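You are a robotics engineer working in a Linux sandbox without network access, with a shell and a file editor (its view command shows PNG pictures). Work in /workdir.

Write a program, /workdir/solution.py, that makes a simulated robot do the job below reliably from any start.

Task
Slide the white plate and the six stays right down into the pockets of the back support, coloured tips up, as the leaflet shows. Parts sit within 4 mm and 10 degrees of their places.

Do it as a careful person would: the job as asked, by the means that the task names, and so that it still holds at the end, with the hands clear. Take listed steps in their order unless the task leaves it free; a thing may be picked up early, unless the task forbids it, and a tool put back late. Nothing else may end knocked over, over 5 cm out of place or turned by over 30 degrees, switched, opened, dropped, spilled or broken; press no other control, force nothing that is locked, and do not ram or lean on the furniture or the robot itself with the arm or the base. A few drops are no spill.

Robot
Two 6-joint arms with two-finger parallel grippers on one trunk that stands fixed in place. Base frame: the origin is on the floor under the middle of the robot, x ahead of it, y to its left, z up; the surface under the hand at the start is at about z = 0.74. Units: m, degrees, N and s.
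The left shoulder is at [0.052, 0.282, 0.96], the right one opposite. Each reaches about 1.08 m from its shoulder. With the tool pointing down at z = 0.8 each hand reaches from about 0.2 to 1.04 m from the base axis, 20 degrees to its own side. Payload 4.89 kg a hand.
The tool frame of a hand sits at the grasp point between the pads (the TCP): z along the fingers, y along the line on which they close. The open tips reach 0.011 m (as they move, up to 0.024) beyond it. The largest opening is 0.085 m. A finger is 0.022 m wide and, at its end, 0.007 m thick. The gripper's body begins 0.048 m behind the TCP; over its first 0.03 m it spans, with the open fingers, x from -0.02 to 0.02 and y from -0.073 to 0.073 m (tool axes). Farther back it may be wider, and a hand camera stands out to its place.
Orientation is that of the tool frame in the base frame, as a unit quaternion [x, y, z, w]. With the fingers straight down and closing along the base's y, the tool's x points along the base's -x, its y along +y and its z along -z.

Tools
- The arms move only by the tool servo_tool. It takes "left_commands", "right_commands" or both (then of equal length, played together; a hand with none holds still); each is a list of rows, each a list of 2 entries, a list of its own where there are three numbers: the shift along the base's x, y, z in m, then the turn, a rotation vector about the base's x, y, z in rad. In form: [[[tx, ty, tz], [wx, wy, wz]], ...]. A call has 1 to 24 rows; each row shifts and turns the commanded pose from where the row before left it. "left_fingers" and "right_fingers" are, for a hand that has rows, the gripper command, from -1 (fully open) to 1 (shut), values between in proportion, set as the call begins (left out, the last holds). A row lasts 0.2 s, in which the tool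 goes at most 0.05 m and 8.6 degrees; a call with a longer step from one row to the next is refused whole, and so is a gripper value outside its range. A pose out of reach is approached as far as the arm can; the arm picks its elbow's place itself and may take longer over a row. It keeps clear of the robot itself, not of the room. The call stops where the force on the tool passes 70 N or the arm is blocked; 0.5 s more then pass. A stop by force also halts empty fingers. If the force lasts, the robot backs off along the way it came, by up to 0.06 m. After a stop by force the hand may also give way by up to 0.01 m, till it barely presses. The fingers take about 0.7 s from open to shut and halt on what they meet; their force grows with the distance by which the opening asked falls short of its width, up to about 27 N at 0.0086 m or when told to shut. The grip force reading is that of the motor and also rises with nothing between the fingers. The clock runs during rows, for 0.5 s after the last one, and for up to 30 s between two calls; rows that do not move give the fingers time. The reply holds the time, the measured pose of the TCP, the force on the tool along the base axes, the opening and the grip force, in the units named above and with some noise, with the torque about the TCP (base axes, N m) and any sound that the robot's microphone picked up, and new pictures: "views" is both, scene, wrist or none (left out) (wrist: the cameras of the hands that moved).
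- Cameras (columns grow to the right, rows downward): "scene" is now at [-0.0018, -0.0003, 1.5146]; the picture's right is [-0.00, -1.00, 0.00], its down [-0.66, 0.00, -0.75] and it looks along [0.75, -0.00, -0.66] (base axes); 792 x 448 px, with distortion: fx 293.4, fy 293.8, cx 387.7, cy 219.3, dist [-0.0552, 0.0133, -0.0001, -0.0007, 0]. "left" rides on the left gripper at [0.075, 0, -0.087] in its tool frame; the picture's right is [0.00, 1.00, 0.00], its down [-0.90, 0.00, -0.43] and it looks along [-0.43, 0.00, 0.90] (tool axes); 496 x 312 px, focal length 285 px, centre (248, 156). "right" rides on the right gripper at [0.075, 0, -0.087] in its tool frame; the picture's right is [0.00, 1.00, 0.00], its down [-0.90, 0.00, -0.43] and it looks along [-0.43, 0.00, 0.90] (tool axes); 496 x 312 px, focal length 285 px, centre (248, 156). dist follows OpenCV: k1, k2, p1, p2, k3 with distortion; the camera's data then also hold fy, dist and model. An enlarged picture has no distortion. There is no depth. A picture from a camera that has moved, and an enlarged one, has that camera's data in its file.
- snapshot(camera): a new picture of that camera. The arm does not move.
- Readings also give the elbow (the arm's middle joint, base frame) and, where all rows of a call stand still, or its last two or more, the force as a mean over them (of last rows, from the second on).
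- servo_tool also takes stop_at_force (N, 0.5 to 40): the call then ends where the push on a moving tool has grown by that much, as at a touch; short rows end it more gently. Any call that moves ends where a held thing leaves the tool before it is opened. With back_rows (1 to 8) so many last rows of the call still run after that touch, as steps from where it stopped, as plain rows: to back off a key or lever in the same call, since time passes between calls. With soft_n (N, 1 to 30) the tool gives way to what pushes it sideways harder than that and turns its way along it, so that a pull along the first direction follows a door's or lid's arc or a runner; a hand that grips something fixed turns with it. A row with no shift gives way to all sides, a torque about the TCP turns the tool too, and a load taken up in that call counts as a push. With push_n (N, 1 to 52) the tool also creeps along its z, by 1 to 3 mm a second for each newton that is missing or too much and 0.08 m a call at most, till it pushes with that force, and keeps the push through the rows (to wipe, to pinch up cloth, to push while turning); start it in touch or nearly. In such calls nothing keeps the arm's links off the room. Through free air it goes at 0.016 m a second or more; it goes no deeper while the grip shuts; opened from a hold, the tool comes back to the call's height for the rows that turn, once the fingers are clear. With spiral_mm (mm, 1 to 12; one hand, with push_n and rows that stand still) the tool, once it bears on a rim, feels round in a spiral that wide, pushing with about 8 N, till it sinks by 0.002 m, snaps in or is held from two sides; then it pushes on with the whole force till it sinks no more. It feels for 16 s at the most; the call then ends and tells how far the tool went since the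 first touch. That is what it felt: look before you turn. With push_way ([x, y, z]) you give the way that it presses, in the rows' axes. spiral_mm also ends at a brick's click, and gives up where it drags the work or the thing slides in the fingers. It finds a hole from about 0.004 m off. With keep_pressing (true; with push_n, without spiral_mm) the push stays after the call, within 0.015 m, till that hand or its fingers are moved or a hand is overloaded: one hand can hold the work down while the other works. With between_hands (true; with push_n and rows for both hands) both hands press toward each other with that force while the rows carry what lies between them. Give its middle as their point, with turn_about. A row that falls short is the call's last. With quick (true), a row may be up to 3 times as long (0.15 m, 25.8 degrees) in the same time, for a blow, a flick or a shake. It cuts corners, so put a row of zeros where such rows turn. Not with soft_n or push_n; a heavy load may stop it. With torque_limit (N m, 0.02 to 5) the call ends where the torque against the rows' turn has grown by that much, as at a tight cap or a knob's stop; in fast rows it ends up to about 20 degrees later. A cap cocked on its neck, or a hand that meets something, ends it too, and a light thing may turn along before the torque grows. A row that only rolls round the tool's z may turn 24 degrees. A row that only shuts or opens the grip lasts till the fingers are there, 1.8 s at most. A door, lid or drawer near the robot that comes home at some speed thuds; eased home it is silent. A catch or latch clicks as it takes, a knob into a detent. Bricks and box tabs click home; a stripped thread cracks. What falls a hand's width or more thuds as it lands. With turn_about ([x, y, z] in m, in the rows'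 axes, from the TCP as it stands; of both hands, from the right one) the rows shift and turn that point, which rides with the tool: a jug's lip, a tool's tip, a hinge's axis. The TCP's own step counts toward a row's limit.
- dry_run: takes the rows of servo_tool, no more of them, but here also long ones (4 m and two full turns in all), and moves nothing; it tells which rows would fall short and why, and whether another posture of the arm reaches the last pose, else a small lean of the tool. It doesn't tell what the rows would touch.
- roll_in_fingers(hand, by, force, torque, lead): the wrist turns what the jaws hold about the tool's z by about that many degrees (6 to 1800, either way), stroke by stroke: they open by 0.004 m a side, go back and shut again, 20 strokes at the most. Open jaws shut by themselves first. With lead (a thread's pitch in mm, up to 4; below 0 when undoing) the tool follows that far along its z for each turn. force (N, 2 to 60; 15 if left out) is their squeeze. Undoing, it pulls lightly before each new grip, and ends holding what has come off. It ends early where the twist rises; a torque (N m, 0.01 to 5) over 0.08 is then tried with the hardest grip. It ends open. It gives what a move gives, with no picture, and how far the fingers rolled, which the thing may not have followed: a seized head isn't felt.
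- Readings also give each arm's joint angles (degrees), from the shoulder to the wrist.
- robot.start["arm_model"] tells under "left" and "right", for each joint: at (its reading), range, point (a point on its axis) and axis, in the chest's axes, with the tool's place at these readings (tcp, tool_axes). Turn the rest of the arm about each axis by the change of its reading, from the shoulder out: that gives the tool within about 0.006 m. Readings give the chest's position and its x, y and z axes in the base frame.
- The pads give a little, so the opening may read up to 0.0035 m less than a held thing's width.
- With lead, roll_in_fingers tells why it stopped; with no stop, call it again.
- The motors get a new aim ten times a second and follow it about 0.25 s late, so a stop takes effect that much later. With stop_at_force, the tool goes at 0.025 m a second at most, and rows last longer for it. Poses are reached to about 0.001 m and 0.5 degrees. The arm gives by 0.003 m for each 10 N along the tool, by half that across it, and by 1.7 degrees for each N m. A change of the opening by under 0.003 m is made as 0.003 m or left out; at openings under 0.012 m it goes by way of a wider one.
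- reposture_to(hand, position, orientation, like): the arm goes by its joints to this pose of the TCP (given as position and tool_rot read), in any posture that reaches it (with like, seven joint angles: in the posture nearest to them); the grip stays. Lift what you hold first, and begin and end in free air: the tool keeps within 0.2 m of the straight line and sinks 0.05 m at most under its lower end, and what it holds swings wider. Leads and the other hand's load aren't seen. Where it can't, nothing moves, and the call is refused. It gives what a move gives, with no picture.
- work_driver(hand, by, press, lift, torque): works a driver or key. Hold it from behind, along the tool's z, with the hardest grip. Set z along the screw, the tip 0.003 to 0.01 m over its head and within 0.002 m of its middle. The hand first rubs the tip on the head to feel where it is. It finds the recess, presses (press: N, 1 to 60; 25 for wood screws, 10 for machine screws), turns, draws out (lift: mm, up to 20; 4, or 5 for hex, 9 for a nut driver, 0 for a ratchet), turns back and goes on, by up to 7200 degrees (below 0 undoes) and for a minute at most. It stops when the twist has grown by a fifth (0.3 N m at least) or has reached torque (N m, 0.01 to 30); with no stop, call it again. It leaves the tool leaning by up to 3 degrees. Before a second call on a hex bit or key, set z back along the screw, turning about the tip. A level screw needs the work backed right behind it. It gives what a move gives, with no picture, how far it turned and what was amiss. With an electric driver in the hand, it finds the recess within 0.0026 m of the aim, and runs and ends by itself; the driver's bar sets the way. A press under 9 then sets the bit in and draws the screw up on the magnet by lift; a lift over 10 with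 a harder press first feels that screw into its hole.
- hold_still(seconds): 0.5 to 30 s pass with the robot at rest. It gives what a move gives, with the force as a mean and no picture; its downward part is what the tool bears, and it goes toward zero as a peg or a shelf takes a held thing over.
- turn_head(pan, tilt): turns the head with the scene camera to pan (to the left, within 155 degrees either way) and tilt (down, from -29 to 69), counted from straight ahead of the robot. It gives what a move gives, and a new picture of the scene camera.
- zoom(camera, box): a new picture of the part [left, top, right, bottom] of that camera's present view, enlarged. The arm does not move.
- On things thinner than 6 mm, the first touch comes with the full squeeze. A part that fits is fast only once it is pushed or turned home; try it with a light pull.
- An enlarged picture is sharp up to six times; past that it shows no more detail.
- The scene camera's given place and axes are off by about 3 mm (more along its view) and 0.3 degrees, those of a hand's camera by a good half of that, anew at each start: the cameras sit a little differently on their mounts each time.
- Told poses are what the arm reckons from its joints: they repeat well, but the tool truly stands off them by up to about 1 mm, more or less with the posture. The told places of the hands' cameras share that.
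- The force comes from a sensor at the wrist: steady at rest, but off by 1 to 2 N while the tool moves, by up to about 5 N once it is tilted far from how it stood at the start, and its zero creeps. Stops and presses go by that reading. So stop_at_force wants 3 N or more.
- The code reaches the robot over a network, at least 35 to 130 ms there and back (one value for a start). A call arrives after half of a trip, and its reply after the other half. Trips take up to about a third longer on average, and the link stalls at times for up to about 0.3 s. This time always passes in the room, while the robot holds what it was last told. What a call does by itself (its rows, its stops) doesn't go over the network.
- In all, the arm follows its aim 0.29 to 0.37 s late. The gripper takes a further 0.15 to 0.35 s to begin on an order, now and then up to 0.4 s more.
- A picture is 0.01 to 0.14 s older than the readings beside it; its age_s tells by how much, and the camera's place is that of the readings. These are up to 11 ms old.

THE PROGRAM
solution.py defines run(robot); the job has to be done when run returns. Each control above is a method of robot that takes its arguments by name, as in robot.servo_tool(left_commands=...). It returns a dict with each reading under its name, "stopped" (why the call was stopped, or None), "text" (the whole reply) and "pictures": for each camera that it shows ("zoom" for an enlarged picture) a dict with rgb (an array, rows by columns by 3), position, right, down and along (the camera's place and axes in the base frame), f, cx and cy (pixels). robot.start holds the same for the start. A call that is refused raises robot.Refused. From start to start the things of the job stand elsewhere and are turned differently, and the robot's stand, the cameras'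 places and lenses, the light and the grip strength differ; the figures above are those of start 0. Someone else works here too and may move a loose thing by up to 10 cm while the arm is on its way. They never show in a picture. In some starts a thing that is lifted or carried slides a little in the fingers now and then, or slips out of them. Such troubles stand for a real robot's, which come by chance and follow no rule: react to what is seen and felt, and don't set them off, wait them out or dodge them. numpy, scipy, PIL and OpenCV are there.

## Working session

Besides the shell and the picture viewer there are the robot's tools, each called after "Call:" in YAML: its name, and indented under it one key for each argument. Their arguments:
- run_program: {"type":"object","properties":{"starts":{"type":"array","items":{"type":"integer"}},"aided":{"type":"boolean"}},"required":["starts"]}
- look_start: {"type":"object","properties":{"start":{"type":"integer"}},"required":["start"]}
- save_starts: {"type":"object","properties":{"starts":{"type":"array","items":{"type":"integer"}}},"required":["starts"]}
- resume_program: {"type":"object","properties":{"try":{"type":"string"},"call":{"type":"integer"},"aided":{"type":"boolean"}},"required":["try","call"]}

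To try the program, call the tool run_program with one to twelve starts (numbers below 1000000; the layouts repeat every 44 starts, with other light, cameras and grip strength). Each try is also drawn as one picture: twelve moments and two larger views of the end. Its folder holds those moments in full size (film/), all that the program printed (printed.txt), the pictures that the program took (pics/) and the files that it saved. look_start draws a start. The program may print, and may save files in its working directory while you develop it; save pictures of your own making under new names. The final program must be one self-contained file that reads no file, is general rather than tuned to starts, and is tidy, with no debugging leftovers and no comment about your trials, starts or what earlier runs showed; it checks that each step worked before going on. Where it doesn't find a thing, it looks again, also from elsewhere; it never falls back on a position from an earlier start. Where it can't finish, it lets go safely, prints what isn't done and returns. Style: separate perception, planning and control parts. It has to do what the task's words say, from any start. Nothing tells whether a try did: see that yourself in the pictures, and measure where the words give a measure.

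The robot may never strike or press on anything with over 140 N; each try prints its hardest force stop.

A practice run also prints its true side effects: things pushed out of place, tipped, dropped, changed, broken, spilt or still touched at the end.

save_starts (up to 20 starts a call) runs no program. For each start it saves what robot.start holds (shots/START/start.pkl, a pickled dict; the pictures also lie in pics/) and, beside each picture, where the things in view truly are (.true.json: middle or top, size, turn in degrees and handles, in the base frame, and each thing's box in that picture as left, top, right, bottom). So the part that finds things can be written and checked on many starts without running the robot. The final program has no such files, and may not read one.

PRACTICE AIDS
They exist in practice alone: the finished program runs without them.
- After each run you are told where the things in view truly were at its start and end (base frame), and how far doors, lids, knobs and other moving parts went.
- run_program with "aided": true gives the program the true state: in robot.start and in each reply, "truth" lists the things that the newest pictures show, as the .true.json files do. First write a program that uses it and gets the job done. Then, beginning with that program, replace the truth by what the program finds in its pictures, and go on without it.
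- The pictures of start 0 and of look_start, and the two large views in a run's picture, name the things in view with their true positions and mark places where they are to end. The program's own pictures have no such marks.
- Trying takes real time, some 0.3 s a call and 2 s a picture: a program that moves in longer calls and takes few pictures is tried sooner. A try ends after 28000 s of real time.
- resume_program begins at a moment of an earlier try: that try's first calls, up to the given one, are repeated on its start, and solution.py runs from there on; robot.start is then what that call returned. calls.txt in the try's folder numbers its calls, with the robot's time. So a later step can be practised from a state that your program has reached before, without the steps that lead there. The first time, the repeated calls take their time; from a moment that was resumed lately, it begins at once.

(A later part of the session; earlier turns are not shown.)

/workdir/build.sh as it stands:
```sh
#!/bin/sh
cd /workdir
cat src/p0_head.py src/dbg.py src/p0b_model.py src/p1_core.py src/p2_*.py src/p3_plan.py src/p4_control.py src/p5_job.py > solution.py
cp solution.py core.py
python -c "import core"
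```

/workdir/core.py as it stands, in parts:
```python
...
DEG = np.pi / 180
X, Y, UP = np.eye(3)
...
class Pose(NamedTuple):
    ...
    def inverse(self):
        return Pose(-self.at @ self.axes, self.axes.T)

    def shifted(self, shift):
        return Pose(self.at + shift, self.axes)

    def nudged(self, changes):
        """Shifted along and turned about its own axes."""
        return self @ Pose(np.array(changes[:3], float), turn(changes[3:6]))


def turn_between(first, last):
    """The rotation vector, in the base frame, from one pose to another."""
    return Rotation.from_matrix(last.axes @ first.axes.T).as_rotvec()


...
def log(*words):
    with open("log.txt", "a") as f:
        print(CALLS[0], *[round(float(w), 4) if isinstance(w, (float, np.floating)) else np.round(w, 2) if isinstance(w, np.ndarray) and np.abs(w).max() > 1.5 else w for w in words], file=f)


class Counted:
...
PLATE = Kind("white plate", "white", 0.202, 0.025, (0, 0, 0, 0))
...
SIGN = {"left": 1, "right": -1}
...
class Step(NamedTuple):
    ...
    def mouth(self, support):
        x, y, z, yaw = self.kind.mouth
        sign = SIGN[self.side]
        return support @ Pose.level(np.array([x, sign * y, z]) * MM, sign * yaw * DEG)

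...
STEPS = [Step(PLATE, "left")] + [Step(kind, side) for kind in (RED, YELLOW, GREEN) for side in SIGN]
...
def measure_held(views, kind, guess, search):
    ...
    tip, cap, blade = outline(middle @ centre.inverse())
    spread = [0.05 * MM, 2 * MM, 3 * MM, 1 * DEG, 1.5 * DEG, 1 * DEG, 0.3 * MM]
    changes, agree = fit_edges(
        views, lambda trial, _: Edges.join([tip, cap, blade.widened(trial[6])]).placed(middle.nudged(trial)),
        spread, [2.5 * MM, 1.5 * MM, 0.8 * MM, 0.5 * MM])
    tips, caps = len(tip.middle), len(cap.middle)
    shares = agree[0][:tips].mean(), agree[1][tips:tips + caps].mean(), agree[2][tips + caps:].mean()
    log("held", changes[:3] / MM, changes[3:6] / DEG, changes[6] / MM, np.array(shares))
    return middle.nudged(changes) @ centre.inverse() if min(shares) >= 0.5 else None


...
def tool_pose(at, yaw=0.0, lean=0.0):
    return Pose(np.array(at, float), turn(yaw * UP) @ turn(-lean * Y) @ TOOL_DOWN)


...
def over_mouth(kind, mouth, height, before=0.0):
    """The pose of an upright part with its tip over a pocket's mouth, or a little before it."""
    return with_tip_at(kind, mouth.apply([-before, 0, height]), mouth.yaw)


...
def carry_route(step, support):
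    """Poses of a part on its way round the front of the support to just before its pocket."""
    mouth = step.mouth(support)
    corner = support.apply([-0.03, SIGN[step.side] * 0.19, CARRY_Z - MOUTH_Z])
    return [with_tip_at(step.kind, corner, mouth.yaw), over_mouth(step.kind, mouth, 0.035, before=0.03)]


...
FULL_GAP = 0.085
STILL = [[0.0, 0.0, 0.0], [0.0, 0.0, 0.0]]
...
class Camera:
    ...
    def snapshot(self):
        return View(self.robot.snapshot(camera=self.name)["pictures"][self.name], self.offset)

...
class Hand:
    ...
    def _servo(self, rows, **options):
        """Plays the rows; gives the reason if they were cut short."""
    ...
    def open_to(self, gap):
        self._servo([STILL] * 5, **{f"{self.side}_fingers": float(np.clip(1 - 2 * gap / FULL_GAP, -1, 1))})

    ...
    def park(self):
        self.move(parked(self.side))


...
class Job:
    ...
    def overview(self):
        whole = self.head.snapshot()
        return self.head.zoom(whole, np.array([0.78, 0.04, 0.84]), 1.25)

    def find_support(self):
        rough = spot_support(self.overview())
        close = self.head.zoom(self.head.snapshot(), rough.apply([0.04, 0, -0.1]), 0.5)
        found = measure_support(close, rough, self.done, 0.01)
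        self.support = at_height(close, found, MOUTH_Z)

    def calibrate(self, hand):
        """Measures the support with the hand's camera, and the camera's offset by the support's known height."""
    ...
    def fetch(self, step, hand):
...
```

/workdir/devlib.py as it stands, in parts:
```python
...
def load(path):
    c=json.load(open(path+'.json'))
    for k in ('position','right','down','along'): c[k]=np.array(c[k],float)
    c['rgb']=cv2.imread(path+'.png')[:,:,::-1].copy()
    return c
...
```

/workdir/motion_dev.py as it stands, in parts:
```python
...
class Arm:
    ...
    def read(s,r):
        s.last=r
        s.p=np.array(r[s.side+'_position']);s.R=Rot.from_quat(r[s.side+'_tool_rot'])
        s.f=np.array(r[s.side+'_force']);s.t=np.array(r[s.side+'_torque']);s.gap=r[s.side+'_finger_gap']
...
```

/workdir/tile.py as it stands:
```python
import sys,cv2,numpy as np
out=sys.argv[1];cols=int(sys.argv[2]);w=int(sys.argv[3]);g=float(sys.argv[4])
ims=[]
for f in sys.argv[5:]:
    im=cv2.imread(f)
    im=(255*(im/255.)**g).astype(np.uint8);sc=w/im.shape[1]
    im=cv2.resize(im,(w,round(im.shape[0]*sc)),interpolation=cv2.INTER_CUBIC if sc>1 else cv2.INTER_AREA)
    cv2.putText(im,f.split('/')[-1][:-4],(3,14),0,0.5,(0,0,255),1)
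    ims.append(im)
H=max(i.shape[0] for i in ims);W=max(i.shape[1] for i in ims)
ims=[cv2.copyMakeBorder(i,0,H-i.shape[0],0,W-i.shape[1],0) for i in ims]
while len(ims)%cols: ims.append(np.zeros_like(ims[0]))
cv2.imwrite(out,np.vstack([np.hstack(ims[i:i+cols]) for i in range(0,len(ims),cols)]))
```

View /workdir/v/a.png

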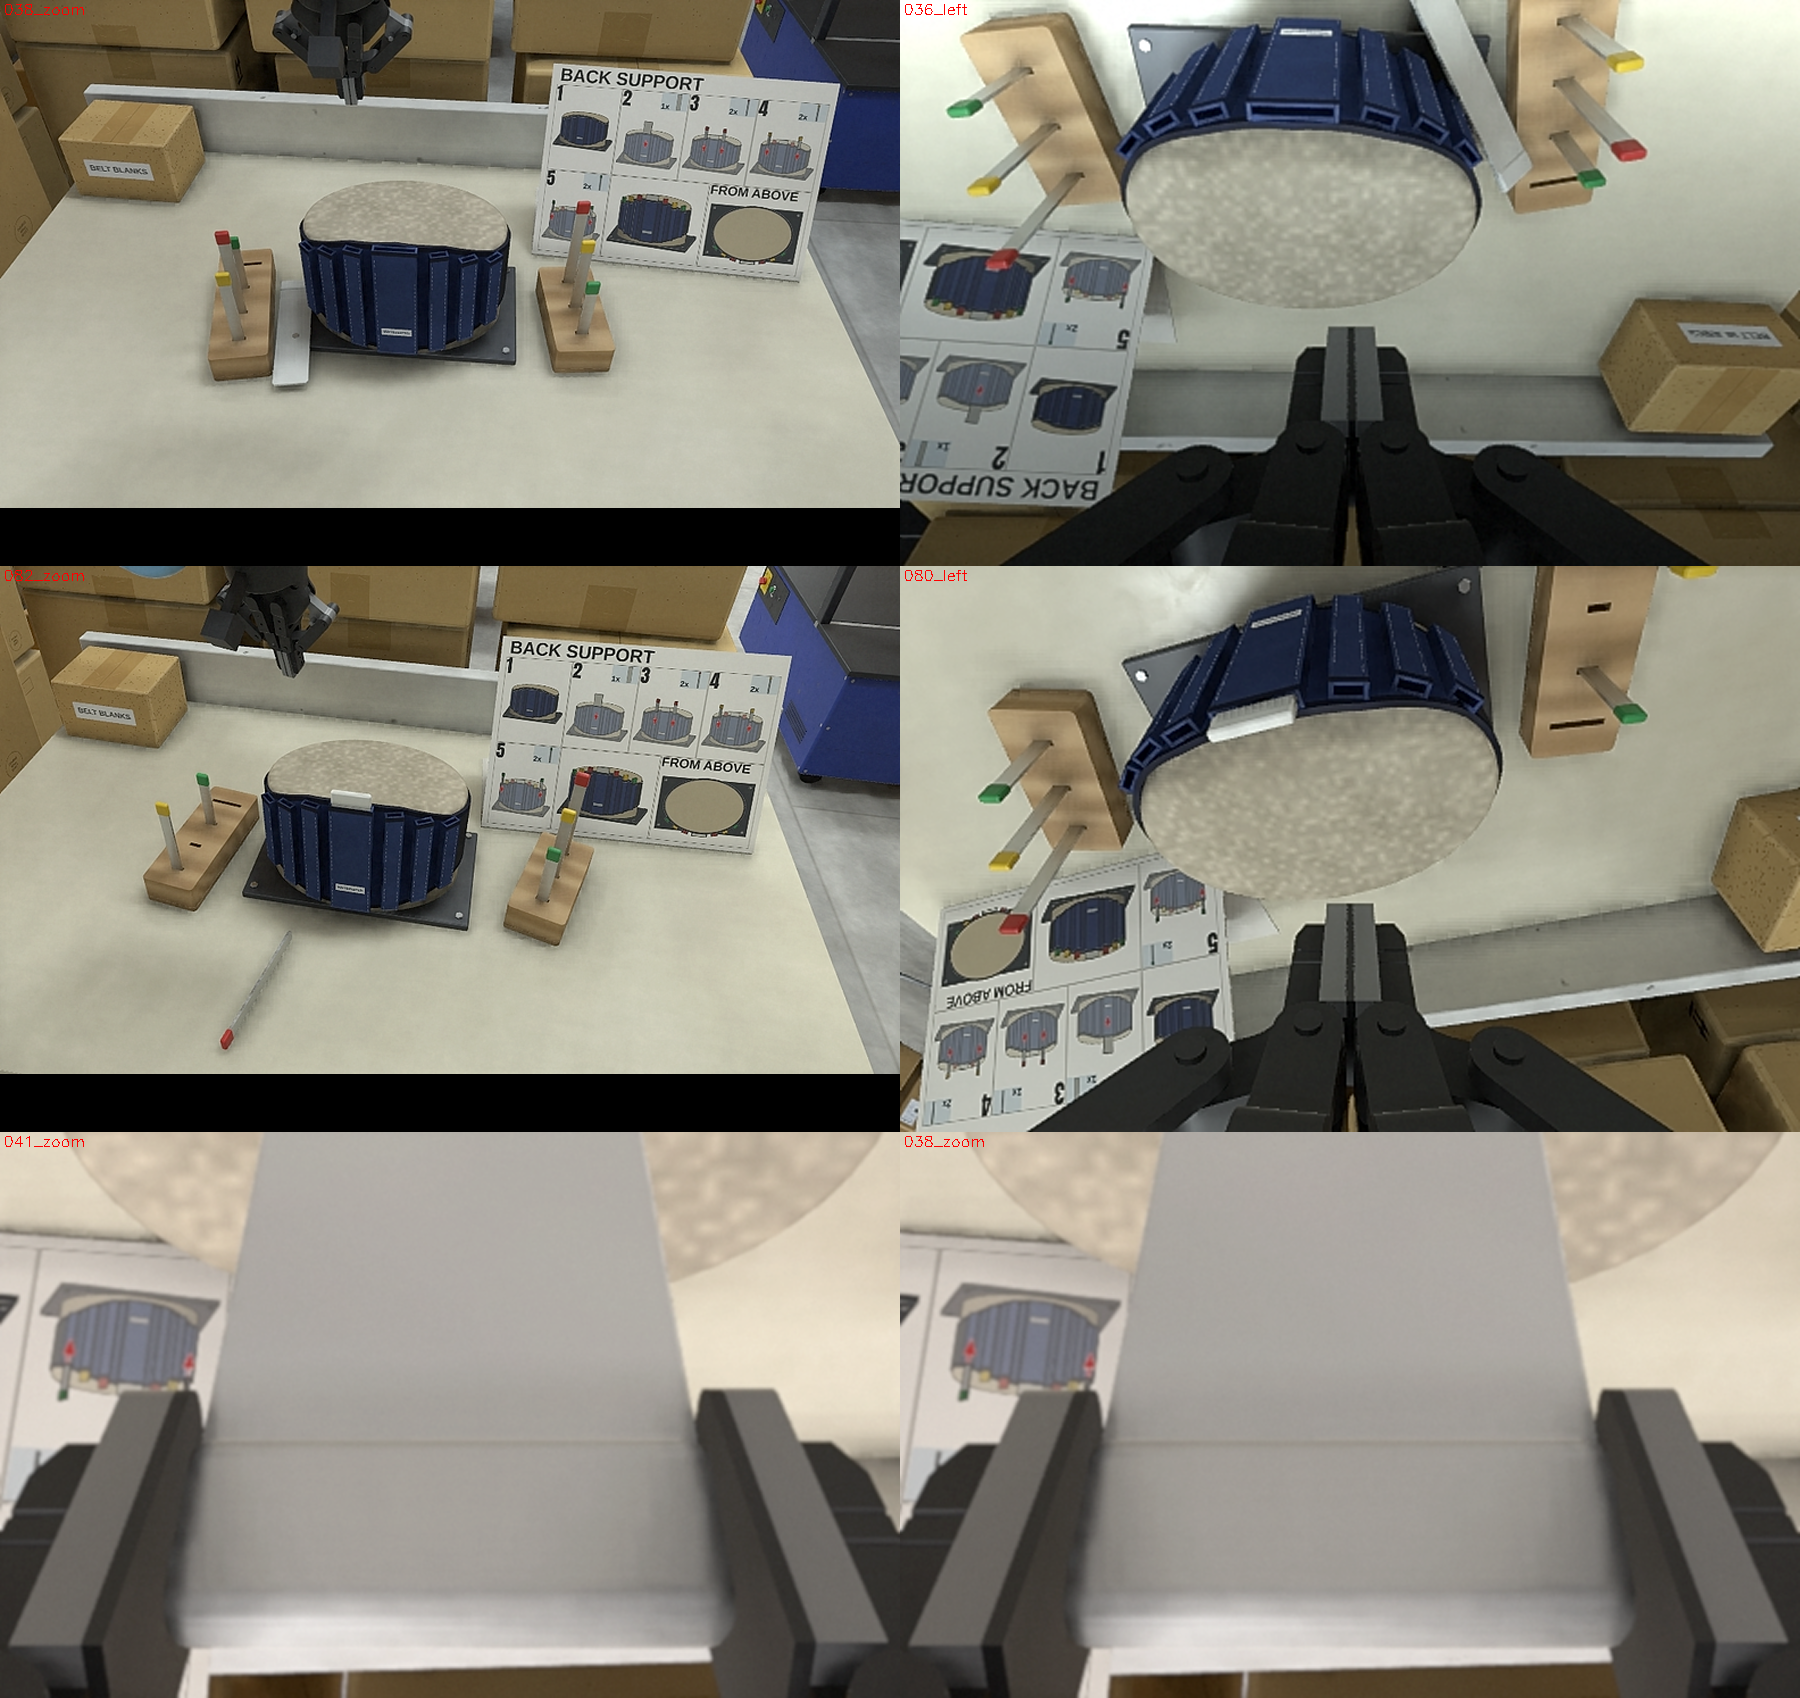

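```bash
cd /workdir && python - <<'EOF'
s=open('src/p2_find.py').read()
s=s.replace("    return middle.nudged(changes) @ centre.inverse() if min(shares) >= 0.5 else None","""    seen = min(shares[0], shares[2]) >= 0.5 and (kind is PLATE or shares[1] >= 0.5)
    return middle.nudged(changes) @ centre.inverse() if seen else None""")
open('src/p2_find.py','w').write(s)
EOF
./build.sh; cp solution.py good_v1.py
cat > dev_drop.py <<'EOF'


def run(robot):
    import json
    robot = Counted(robot)
    job = Job(robot)
    rng = np.random.default_rng(int(abs(robot.start["left_position"][0]) * 1e4 + abs(robot.start["right_position"][1]) * 1e5))
    for hand in job.hands.values():
        hand.park()
    job.find_support()
    for hand in job.hands.values():
        job.calibrate(hand)
        hand.park()
    out = []
    for step in STEPS:
        hand = job.hands[step.side]
        real = hand.move
        goals = []
        def move(*g, pace=0.04):
            if hand.load is not None and pace == 0.03:
                goals.extend(g)
            else:
                real(*g, pace=pace)
        hand.move = move
        try:
            job.fetch(step, hand)
            goals += [part @ hand.load.inverse() for part in carry_route(step, hand.support)]
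            goals.append(over_mouth(step.kind, step.mouth(hand.support), 0.015) @ hand.load.inverse())
            rows, here = [], hand.pose
            for goal in goals:
                shift, spin = goal.at - here.at, turn_between(here, goal)
                count = int(max(np.linalg.norm(shift) / 0.03, np.linalg.norm(spin) / (7 * DEG))) + 1
                rows += [[(shift / count).tolist(), (spin / count).tolist()]] * count
                here = goal
            k = int(rng.integers(0, len(rows) - 1))
            if k: hand._servo(rows[:k])
            hand._servo((rows[k:] + [STILL] * 4)[:4], **{f"{step.side}_fingers": -1.0})
            log("NOTE drop", str(step), k, len(rows), hand.pose.at)
        except Setback as e:
            log("FAILED", e)
        hand.move = real
        hand.load = None
        hand.open_to(FULL_GAP)
        hand.move(hand.pose.shifted(max(0, 1.17 - hand.pose.at[2]) * UP))
        sg, ys = SIGN[step.side], job.support.at[1]
        truth = {}
        for at, lean in (((0.72, ys + sg * 0.2, 1.16), -10), ((0.55, ys + sg * 0.35, 1.16), 0), ((0.5, ys + sg * 0.08, 1.16), -5)):
            hand.move(tool_pose(at, 0, lean * DEG))
            r = robot.snapshot(camera=step.side)
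            out.append((str(step), r.get("truth")))
        hand.park()
        job.done.append(step)
    job.overview()
    json.dump(out, open("truth.json", "w"))
EOF
cat core.py dev_drop.py > solution.py
```

```text
(no output)
```

Call:
run_program:
  starts: [0,1,4,5,6,8,12,15]
  aided: true

```text
start 0: the program ran to its end; ended at 231 s after 180 calls; force stops 0; side effects: none; picture: runs/016_start0/film.png
truly, at the start (base frame, m): lumbar plate middle [0.871, 0.28, 0.849], turned -109.0 degrees; red tipped stay middle [0.773, 0.313, 0.842], turned -109.0 degrees; red tipped stay middle [0.79, -0.307, 0.842], turned -119.0 degrees; yellow tipped stay middle [0.724, 0.329, 0.829], turned -109.0 degrees; yellow tipped stay middle [0.745, -0.282, 0.829], turned -119.0 degrees; green tipped stay middle [0.7, -0.256, 0.815], turned -119.0 degrees; green tipped stay middle [0.823, 0.296, 0.815], turned -109.0 degrees
truly, at the end (base frame, m): lumbar plate middle [0.561, 0.363, 0.743], turned -166.0 degrees; red tipped stay middle [0.772, 0.313, 0.842], turned -109.0 degrees; red tipped stay middle [0.796, -0.311, 0.842], turned -119.0 degrees; yellow tipped stay middle [0.578, 0.104, 0.743], turned -100.0 degrees; yellow tipped stay middle [0.751, -0.284, 0.829], turned -119.0 degrees; green tipped stay middle [0.701, -0.254, 0.816], turned -119.0 degrees; green tipped stay middle [0.822, 0.296, 0.815], turned -109.0 degrees

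start 1: the program ran to its end; ended at 238 s after 181 calls; force stops 0; side effects: none; picture: runs/016_start1/film.png
truly, at the start (base frame, m): lumbar plate middle [0.882, 0.288, 0.849], turned -94.0 degrees; red tipped stay middle [0.779, 0.295, 0.842], turned -94.0 degrees; red tipped stay middle [0.798, -0.271, 0.842], turned -127.0 degrees; yellow tipped stay middle [0.727, 0.298, 0.829], turned -94.0 degrees; yellow tipped stay middle [0.757, -0.24, 0.829], turned -127.0 degrees; green tipped stay middle [0.716, -0.209, 0.815], turned -127.0 degrees; green tipped stay middle [0.832, 0.291, 0.815], turned -94.0 degrees
truly, at the end (base frame, m): lumbar plate middle [0.647, 0.198, 0.749], turned -2.0 degrees; red tipped stay middle [0.779, 0.294, 0.842], turned -94.0 degrees; red tipped stay middle [0.532, -0.137, 0.743], turned -83.0 degrees; yellow tipped stay middle [0.733, 0.299, 0.829], turned -94.0 degrees; yellow tipped stay middle [0.547, -0.164, 0.743], turned -89.0 degrees; green tipped stay middle [0.626, -0.141, 0.746], turned -145.0 degrees; green tipped stay middle [0.831, 0.291, 0.815], turned -94.0 degrees

start 4: the program ran to its end; ended at 218 s after 176 calls; force stops 0; side effects: none; picture: runs/016_start4/film.png
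truly, at the start (base frame, m): lumbar plate middle [0.751, 0.298, 0.849], turned -75.0 degrees; red tipped stay middle [0.651, 0.272, 0.842], turned -75.0 degrees; red tipped stay middle [0.809, -0.292, 0.842], turned -111.0 degrees; yellow tipped stay middle [0.601, 0.258, 0.829], turned -75.0 degrees; yellow tipped stay middle [0.761, -0.273, 0.829], turned -111.0 degrees; green tipped stay middle [0.713, -0.255, 0.815], turned -111.0 degrees; green tipped stay middle [0.702, 0.285, 0.815], turned -75.0 degrees; long stay holder middle [0.679, 0.279, 0.762], turned -75.0 degrees; short stay holder middle [0.763, -0.274, 0.762], turned -111.0 degrees
truly, at the end (base frame, m): lumbar plate middle [0.759, 0.3, 0.849], turned -75.0 degrees; red tipped stay middle [0.658, 0.273, 0.842], turned -75.0 degrees; red tipped stay middle [0.807, -0.291, 0.842], turned -111.0 degrees; yellow tipped stay middle [0.561, 0.333, 0.743], turned 112.0 degrees; yellow tipped stay middle [0.591, -0.163, 0.743], turned -90.0 degrees; green tipped stay middle [0.738, -0.14, 0.818], turned -44.0 degrees; green tipped stay middle [0.702, 0.285, 0.815], turned -75.0 degrees

start 5: the program ran to its end; ended at 237 s after 191 calls; force stops 0; side effects: none; picture: runs/016_start5/film.png
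truly, at the start (base frame, m): lumbar plate middle [0.931, 0.292, 0.849], turned -58.0 degrees; red tipped stay middle [0.842, 0.238, 0.842], turned -58.0 degrees; red tipped stay middle [0.769, -0.317, 0.842], turned -81.0 degrees; yellow tipped stay middle [0.798, 0.211, 0.829], turned -58.0 degrees; yellow tipped stay middle [0.718, -0.326, 0.829], turned -81.0 degrees; green tipped stay middle [0.667, -0.334, 0.815], turned -81.0 degrees; green tipped stay middle [0.887, 0.266, 0.815], turned -58.0 degrees; short stay holder middle [0.72, -0.325, 0.762], turned -81.0 degrees
truly, at the end (base frame, m): lumbar plate middle [0.654, 0.205, 0.749], turned -4.0 degrees; red tipped stay middle [0.516, 0.153, 0.743], turned -106.0 degrees; red tipped stay middle [0.776, -0.317, 0.842], turned -81.0 degrees; yellow tipped stay middle [0.544, 0.167, 0.743], turned -106.0 degrees; yellow tipped stay middle [0.716, -0.326, 0.829], turned -81.0 degrees; green tipped stay middle [0.671, -0.333, 0.815], turned -81.0 degrees; green tipped stay middle [0.891, 0.268, 0.815], turned -59.0 degrees

start 6: the program ran to its end; ended at 225 s after 191 calls; force stops 0; side effects: none; picture: runs/016_start6/film.png
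truly, at the start (base frame, m): lumbar plate middle [0.734, 0.388, 0.849], turned -72.0 degrees; red tipped stay middle [0.635, 0.357, 0.842], turned -72.0 degrees; red tipped stay middle [0.748, -0.212, 0.842], turned -115.0 degrees; yellow tipped stay middle [0.586, 0.341, 0.829], turned -72.0 degrees; yellow tipped stay middle [0.701, -0.19, 0.829], turned -115.0 degrees; green tipped stay middle [0.655, -0.168, 0.815], turned -115.0 degrees; green tipped stay middle [0.685, 0.373, 0.815], turned -72.0 degrees; long stay holder middle [0.662, 0.365, 0.762], turned -72.0 degrees
truly, at the end (base frame, m): lumbar plate middle [0.732, 0.388, 0.849], turned -72.0 degrees; red tipped stay middle [0.538, 0.489, 0.743], turned -128.0 degrees; red tipped stay middle [0.661, 0.044, 0.866], turned -75.0 degrees; yellow tipped stay middle [0.585, 0.34, 0.829], turned -72.0 degrees; yellow tipped stay middle [0.628, 0.02, 0.743], turned 14.0 degrees; green tipped stay middle [0.548, -0.052, 0.743], turned -119.0 degrees; green tipped stay middle [0.638, 0.359, 0.824], turned -73.0 degrees

start 8: the program ran to its end; ended at 237 s after 190 calls; force stops 0; side effects: none; picture: runs/016_start8/film.png
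truly, at the start (base frame, m): lumbar plate middle [0.907, 0.324, 0.849], turned -85.0 degrees; red tipped stay middle [0.804, 0.316, 0.842], turned -85.0 degrees; red tipped stay middle [0.83, -0.254, 0.842], turned -78.0 degrees; yellow tipped stay middle [0.752, 0.311, 0.829], turned -85.0 degrees; yellow tipped stay middle [0.779, -0.265, 0.829], turned -78.0 degrees; green tipped stay middle [0.729, -0.276, 0.815], turned -78.0 degrees; green tipped stay middle [0.856, 0.32, 0.815], turned -85.0 degrees; short stay holder middle [0.781, -0.264, 0.762], turned -78.0 degrees
truly, at the end (base frame, m): lumbar plate middle [0.915, 0.325, 0.849], turned -85.0 degrees; red tipped stay middle [0.537, 0.159, 0.749], turned 167.0 degrees; red tipped stay middle [0.535, -0.157, 0.743], turned -85.0 degrees; yellow tipped stay middle [0.758, 0.312, 0.829], turned -85.0 degrees; yellow tipped stay middle [0.764, -0.251, 0.851], turned -80.0 degrees; green tipped stay middle [0.695, -0.085, 0.819], turned -45.0 degrees; green tipped stay middle [0.861, 0.318, 0.816], turned -85.0 degrees

start 12: the program ran to its end; ended at 223 s after 191 calls; force stops 0; side effects: none; picture: runs/016_start12/film.png
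truly, at the start (base frame, m): lumbar plate middle [0.804, 0.371, 0.849], turned -97.0 degrees; red tipped stay middle [0.701, 0.385, 0.842], turned -97.0 degrees; red tipped stay middle [0.841, -0.197, 0.842], turned -121.0 degrees; yellow tipped stay middle [0.65, 0.391, 0.829], turned -97.0 degrees; yellow tipped stay middle [0.797, -0.171, 0.829], turned -121.0 degrees; green tipped stay middle [0.752, -0.144, 0.815], turned -121.0 degrees; green tipped stay middle [0.753, 0.378, 0.815], turned -97.0 degrees; short stay holder middle [0.799, -0.172, 0.762], turned -121.0 degrees
truly, at the end (base frame, m): lumbar plate middle [0.802, 0.372, 0.849], turned -97.0 degrees; red tipped stay middle [0.543, 0.363, 0.768], turned 87.0 degrees; red tipped stay middle [0.84, -0.196, 0.842], turned -121.0 degrees; yellow tipped stay middle [0.656, 0.393, 0.829], turned -97.0 degrees; yellow tipped stay middle [0.556, -0.132, 0.743], turned -52.0 degrees; green tipped stay middle [0.675, -0.091, 0.749], turned -65.0 degrees; green tipped stay middle [0.434, 0.415, 0.743], turned -71.0 degrees

start 15: the program ran to its end; ended at 255 s after 191 calls; force stops 0; side effects: none; picture: runs/016_start15/film.png
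truly, at the start (base frame, m): lumbar plate middle [0.863, 0.454, 0.849], turned -76.0 degrees; red tipped stay middle [0.763, 0.43, 0.842], turned -76.0 degrees; red tipped stay middle [0.819, -0.122, 0.842], turned -88.0 degrees; yellow tipped stay middle [0.712, 0.417, 0.829], turned -76.0 degrees; yellow tipped stay middle [0.767, -0.124, 0.829], turned -88.0 degrees; green tipped stay middle [0.715, -0.125, 0.815], turned -88.0 degrees; green tipped stay middle [0.814, 0.442, 0.815], turned -76.0 degrees
truly, at the end (base frame, m): lumbar plate middle [0.644, 0.48, 0.743], turned 1.0 degrees; red tipped stay middle [0.559, 0.223, 0.743], turned -97.0 degrees; red tipped stay middle [0.618, 0.11, 0.743], turned -176.0 degrees; yellow tipped stay middle [0.718, 0.42, 0.829], turned -76.0 degrees; yellow tipped stay middle [0.702, -0.069, 0.743], turned 99.0 degrees; green tipped stay middle [0.693, 0.017, 0.819], turned -41.0 degrees; green tipped stay middle [0.531, 0.353, 0.743], turned -114.0 degrees
```

```bash
cd /workdir && grep -h "NOTE\|FAILED" runs/016_*/log.txt | cut -c1-80 | awk '{printf "%s; ", $0} END{print ""}' | sed 's/NOTE drop//g; s/ stay//g' | cut -c1-3000; python tile.py v/a.png 2 792 0.9 $(for s in 0 1 4 5 6 8 12 15; do ls runs/016_start$s/pics/*.png | tail -1; done)
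```

```text
30  white plate 15 25 [0.627 0.107 1.191]; 55  left red 5 21 [0.727 0.277 1.178]; 80  right red 4 21 [ 0.763 -0.287  1.179]; 105  left yellow 16 19 [0.68  0.089 1.103]; 130  right yellow 1 22 [ 0.741 -0.278  1.098]; 145 FAILED the green is not where it was; 169  right green 0 23 [ 0.697 -0.253  1.042]; 30  white plate 22 25 [0.655 0.049 1.168]; 55  left red 6 20 [0.701 0.267 1.179]; 80  right red 15 22 [ 0.633 -0.037  1.167]; 105  left yellow 1 17 [0.723 0.298 1.097]; 130  right yellow 15 23 [ 0.639 -0.097  1.138]; 145 FAILED the green is not where it was; 170  right green 7 24 [ 0.684 -0.186  1.125]; 30  white plate 2 23 [0.796 0.373 1.164]; 55  left red 7 18 [0.627 0.291 1.179]; 80  right red 1 22 [ 0.839 -0.195  1.123]; 105  left yellow 3 17 [0.643 0.393 1.153]; 130  right yellow 15 22 [ 0.648 -0.025  1.13 ]; 155  left green 8 18 [0.646 0.306 1.125]; 180  right green 5 23 [ 0.728 -0.133  1.126]; 30  white plate 16 25 [0.627 0.231 1.191]; 55  left red 18 20 [0.665 0.203 1.143]; 80  right red 15 21 [0.632 0.09  1.164]; 105  left yellow 4 20 [0.697 0.406 1.152]; 130  right yellow 13 19 [0.651 0.046 1.122]; 155  left green 12 21 [0.629 0.341 1.125]; 180  right green 17 19 [0.702 0.026 1.06 ]; 29  white plate 0 21 [0.742 0.296 1.109]; 54  left red 1 19 [0.64  0.269 1.123]; 79  right red 2 20 [ 0.802 -0.291  1.151]; 104  left yellow 8 20 [0.65  0.21  1.153]; 129  right yellow 12 21 [ 0.684 -0.171  1.144]; 140 FAILED no rack; 165  right green 18 22 [ 0.753 -0.124  1.06 ]; 30  white plate 20 26 [ 0.624 -0.05   1.187]; 55  left red 14 22 [0.629 0.065 1.169]; 80  right red 5 20 [ 0.719 -0.293  1.179]; 105  left yellow 14 22 [0.638 0.098 1.137]; 130  right yellow 6 17 [ 0.65  -0.263  1.153]; 155  left green 5 24 [0.838 0.242 1.125]; 180  right green 5 18 [ 0.653 -0.304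  1.125]; 30  white plate 1 21 [0.727 0.388 1.137]; 55  left red 6 19 [0.629 0.318 1.178]; 80  right red 18 20 [0.664 0.045 1.143]; 105  left yellow 3 20 [0.582 0.341 1.152]; 130  right yellow 12 21 [ 0.633 -0.07   1.143]; 155  left green 5 22 [0.671 0.358 1.126]; 180  right green 11 23 [ 0.632 -0.113  1.126]; 30  white plate 3 26 [0.898 0.325 1.192]; 55  left red 17 21 [0.663 0.105 1.143]; 80  right red 13 22 [ 0.632 -0.09   1.173]; 105  left yellow 6 18 [0.673 0.271 1.153]; 130  right yellow 2 20 [ 0.774 -0.266  1.125]; 154  left green 0 20 [0.85  0.321 1.041]; 179  right green 15 18 [ 0.706 -0.074  1.06 ]; 
```

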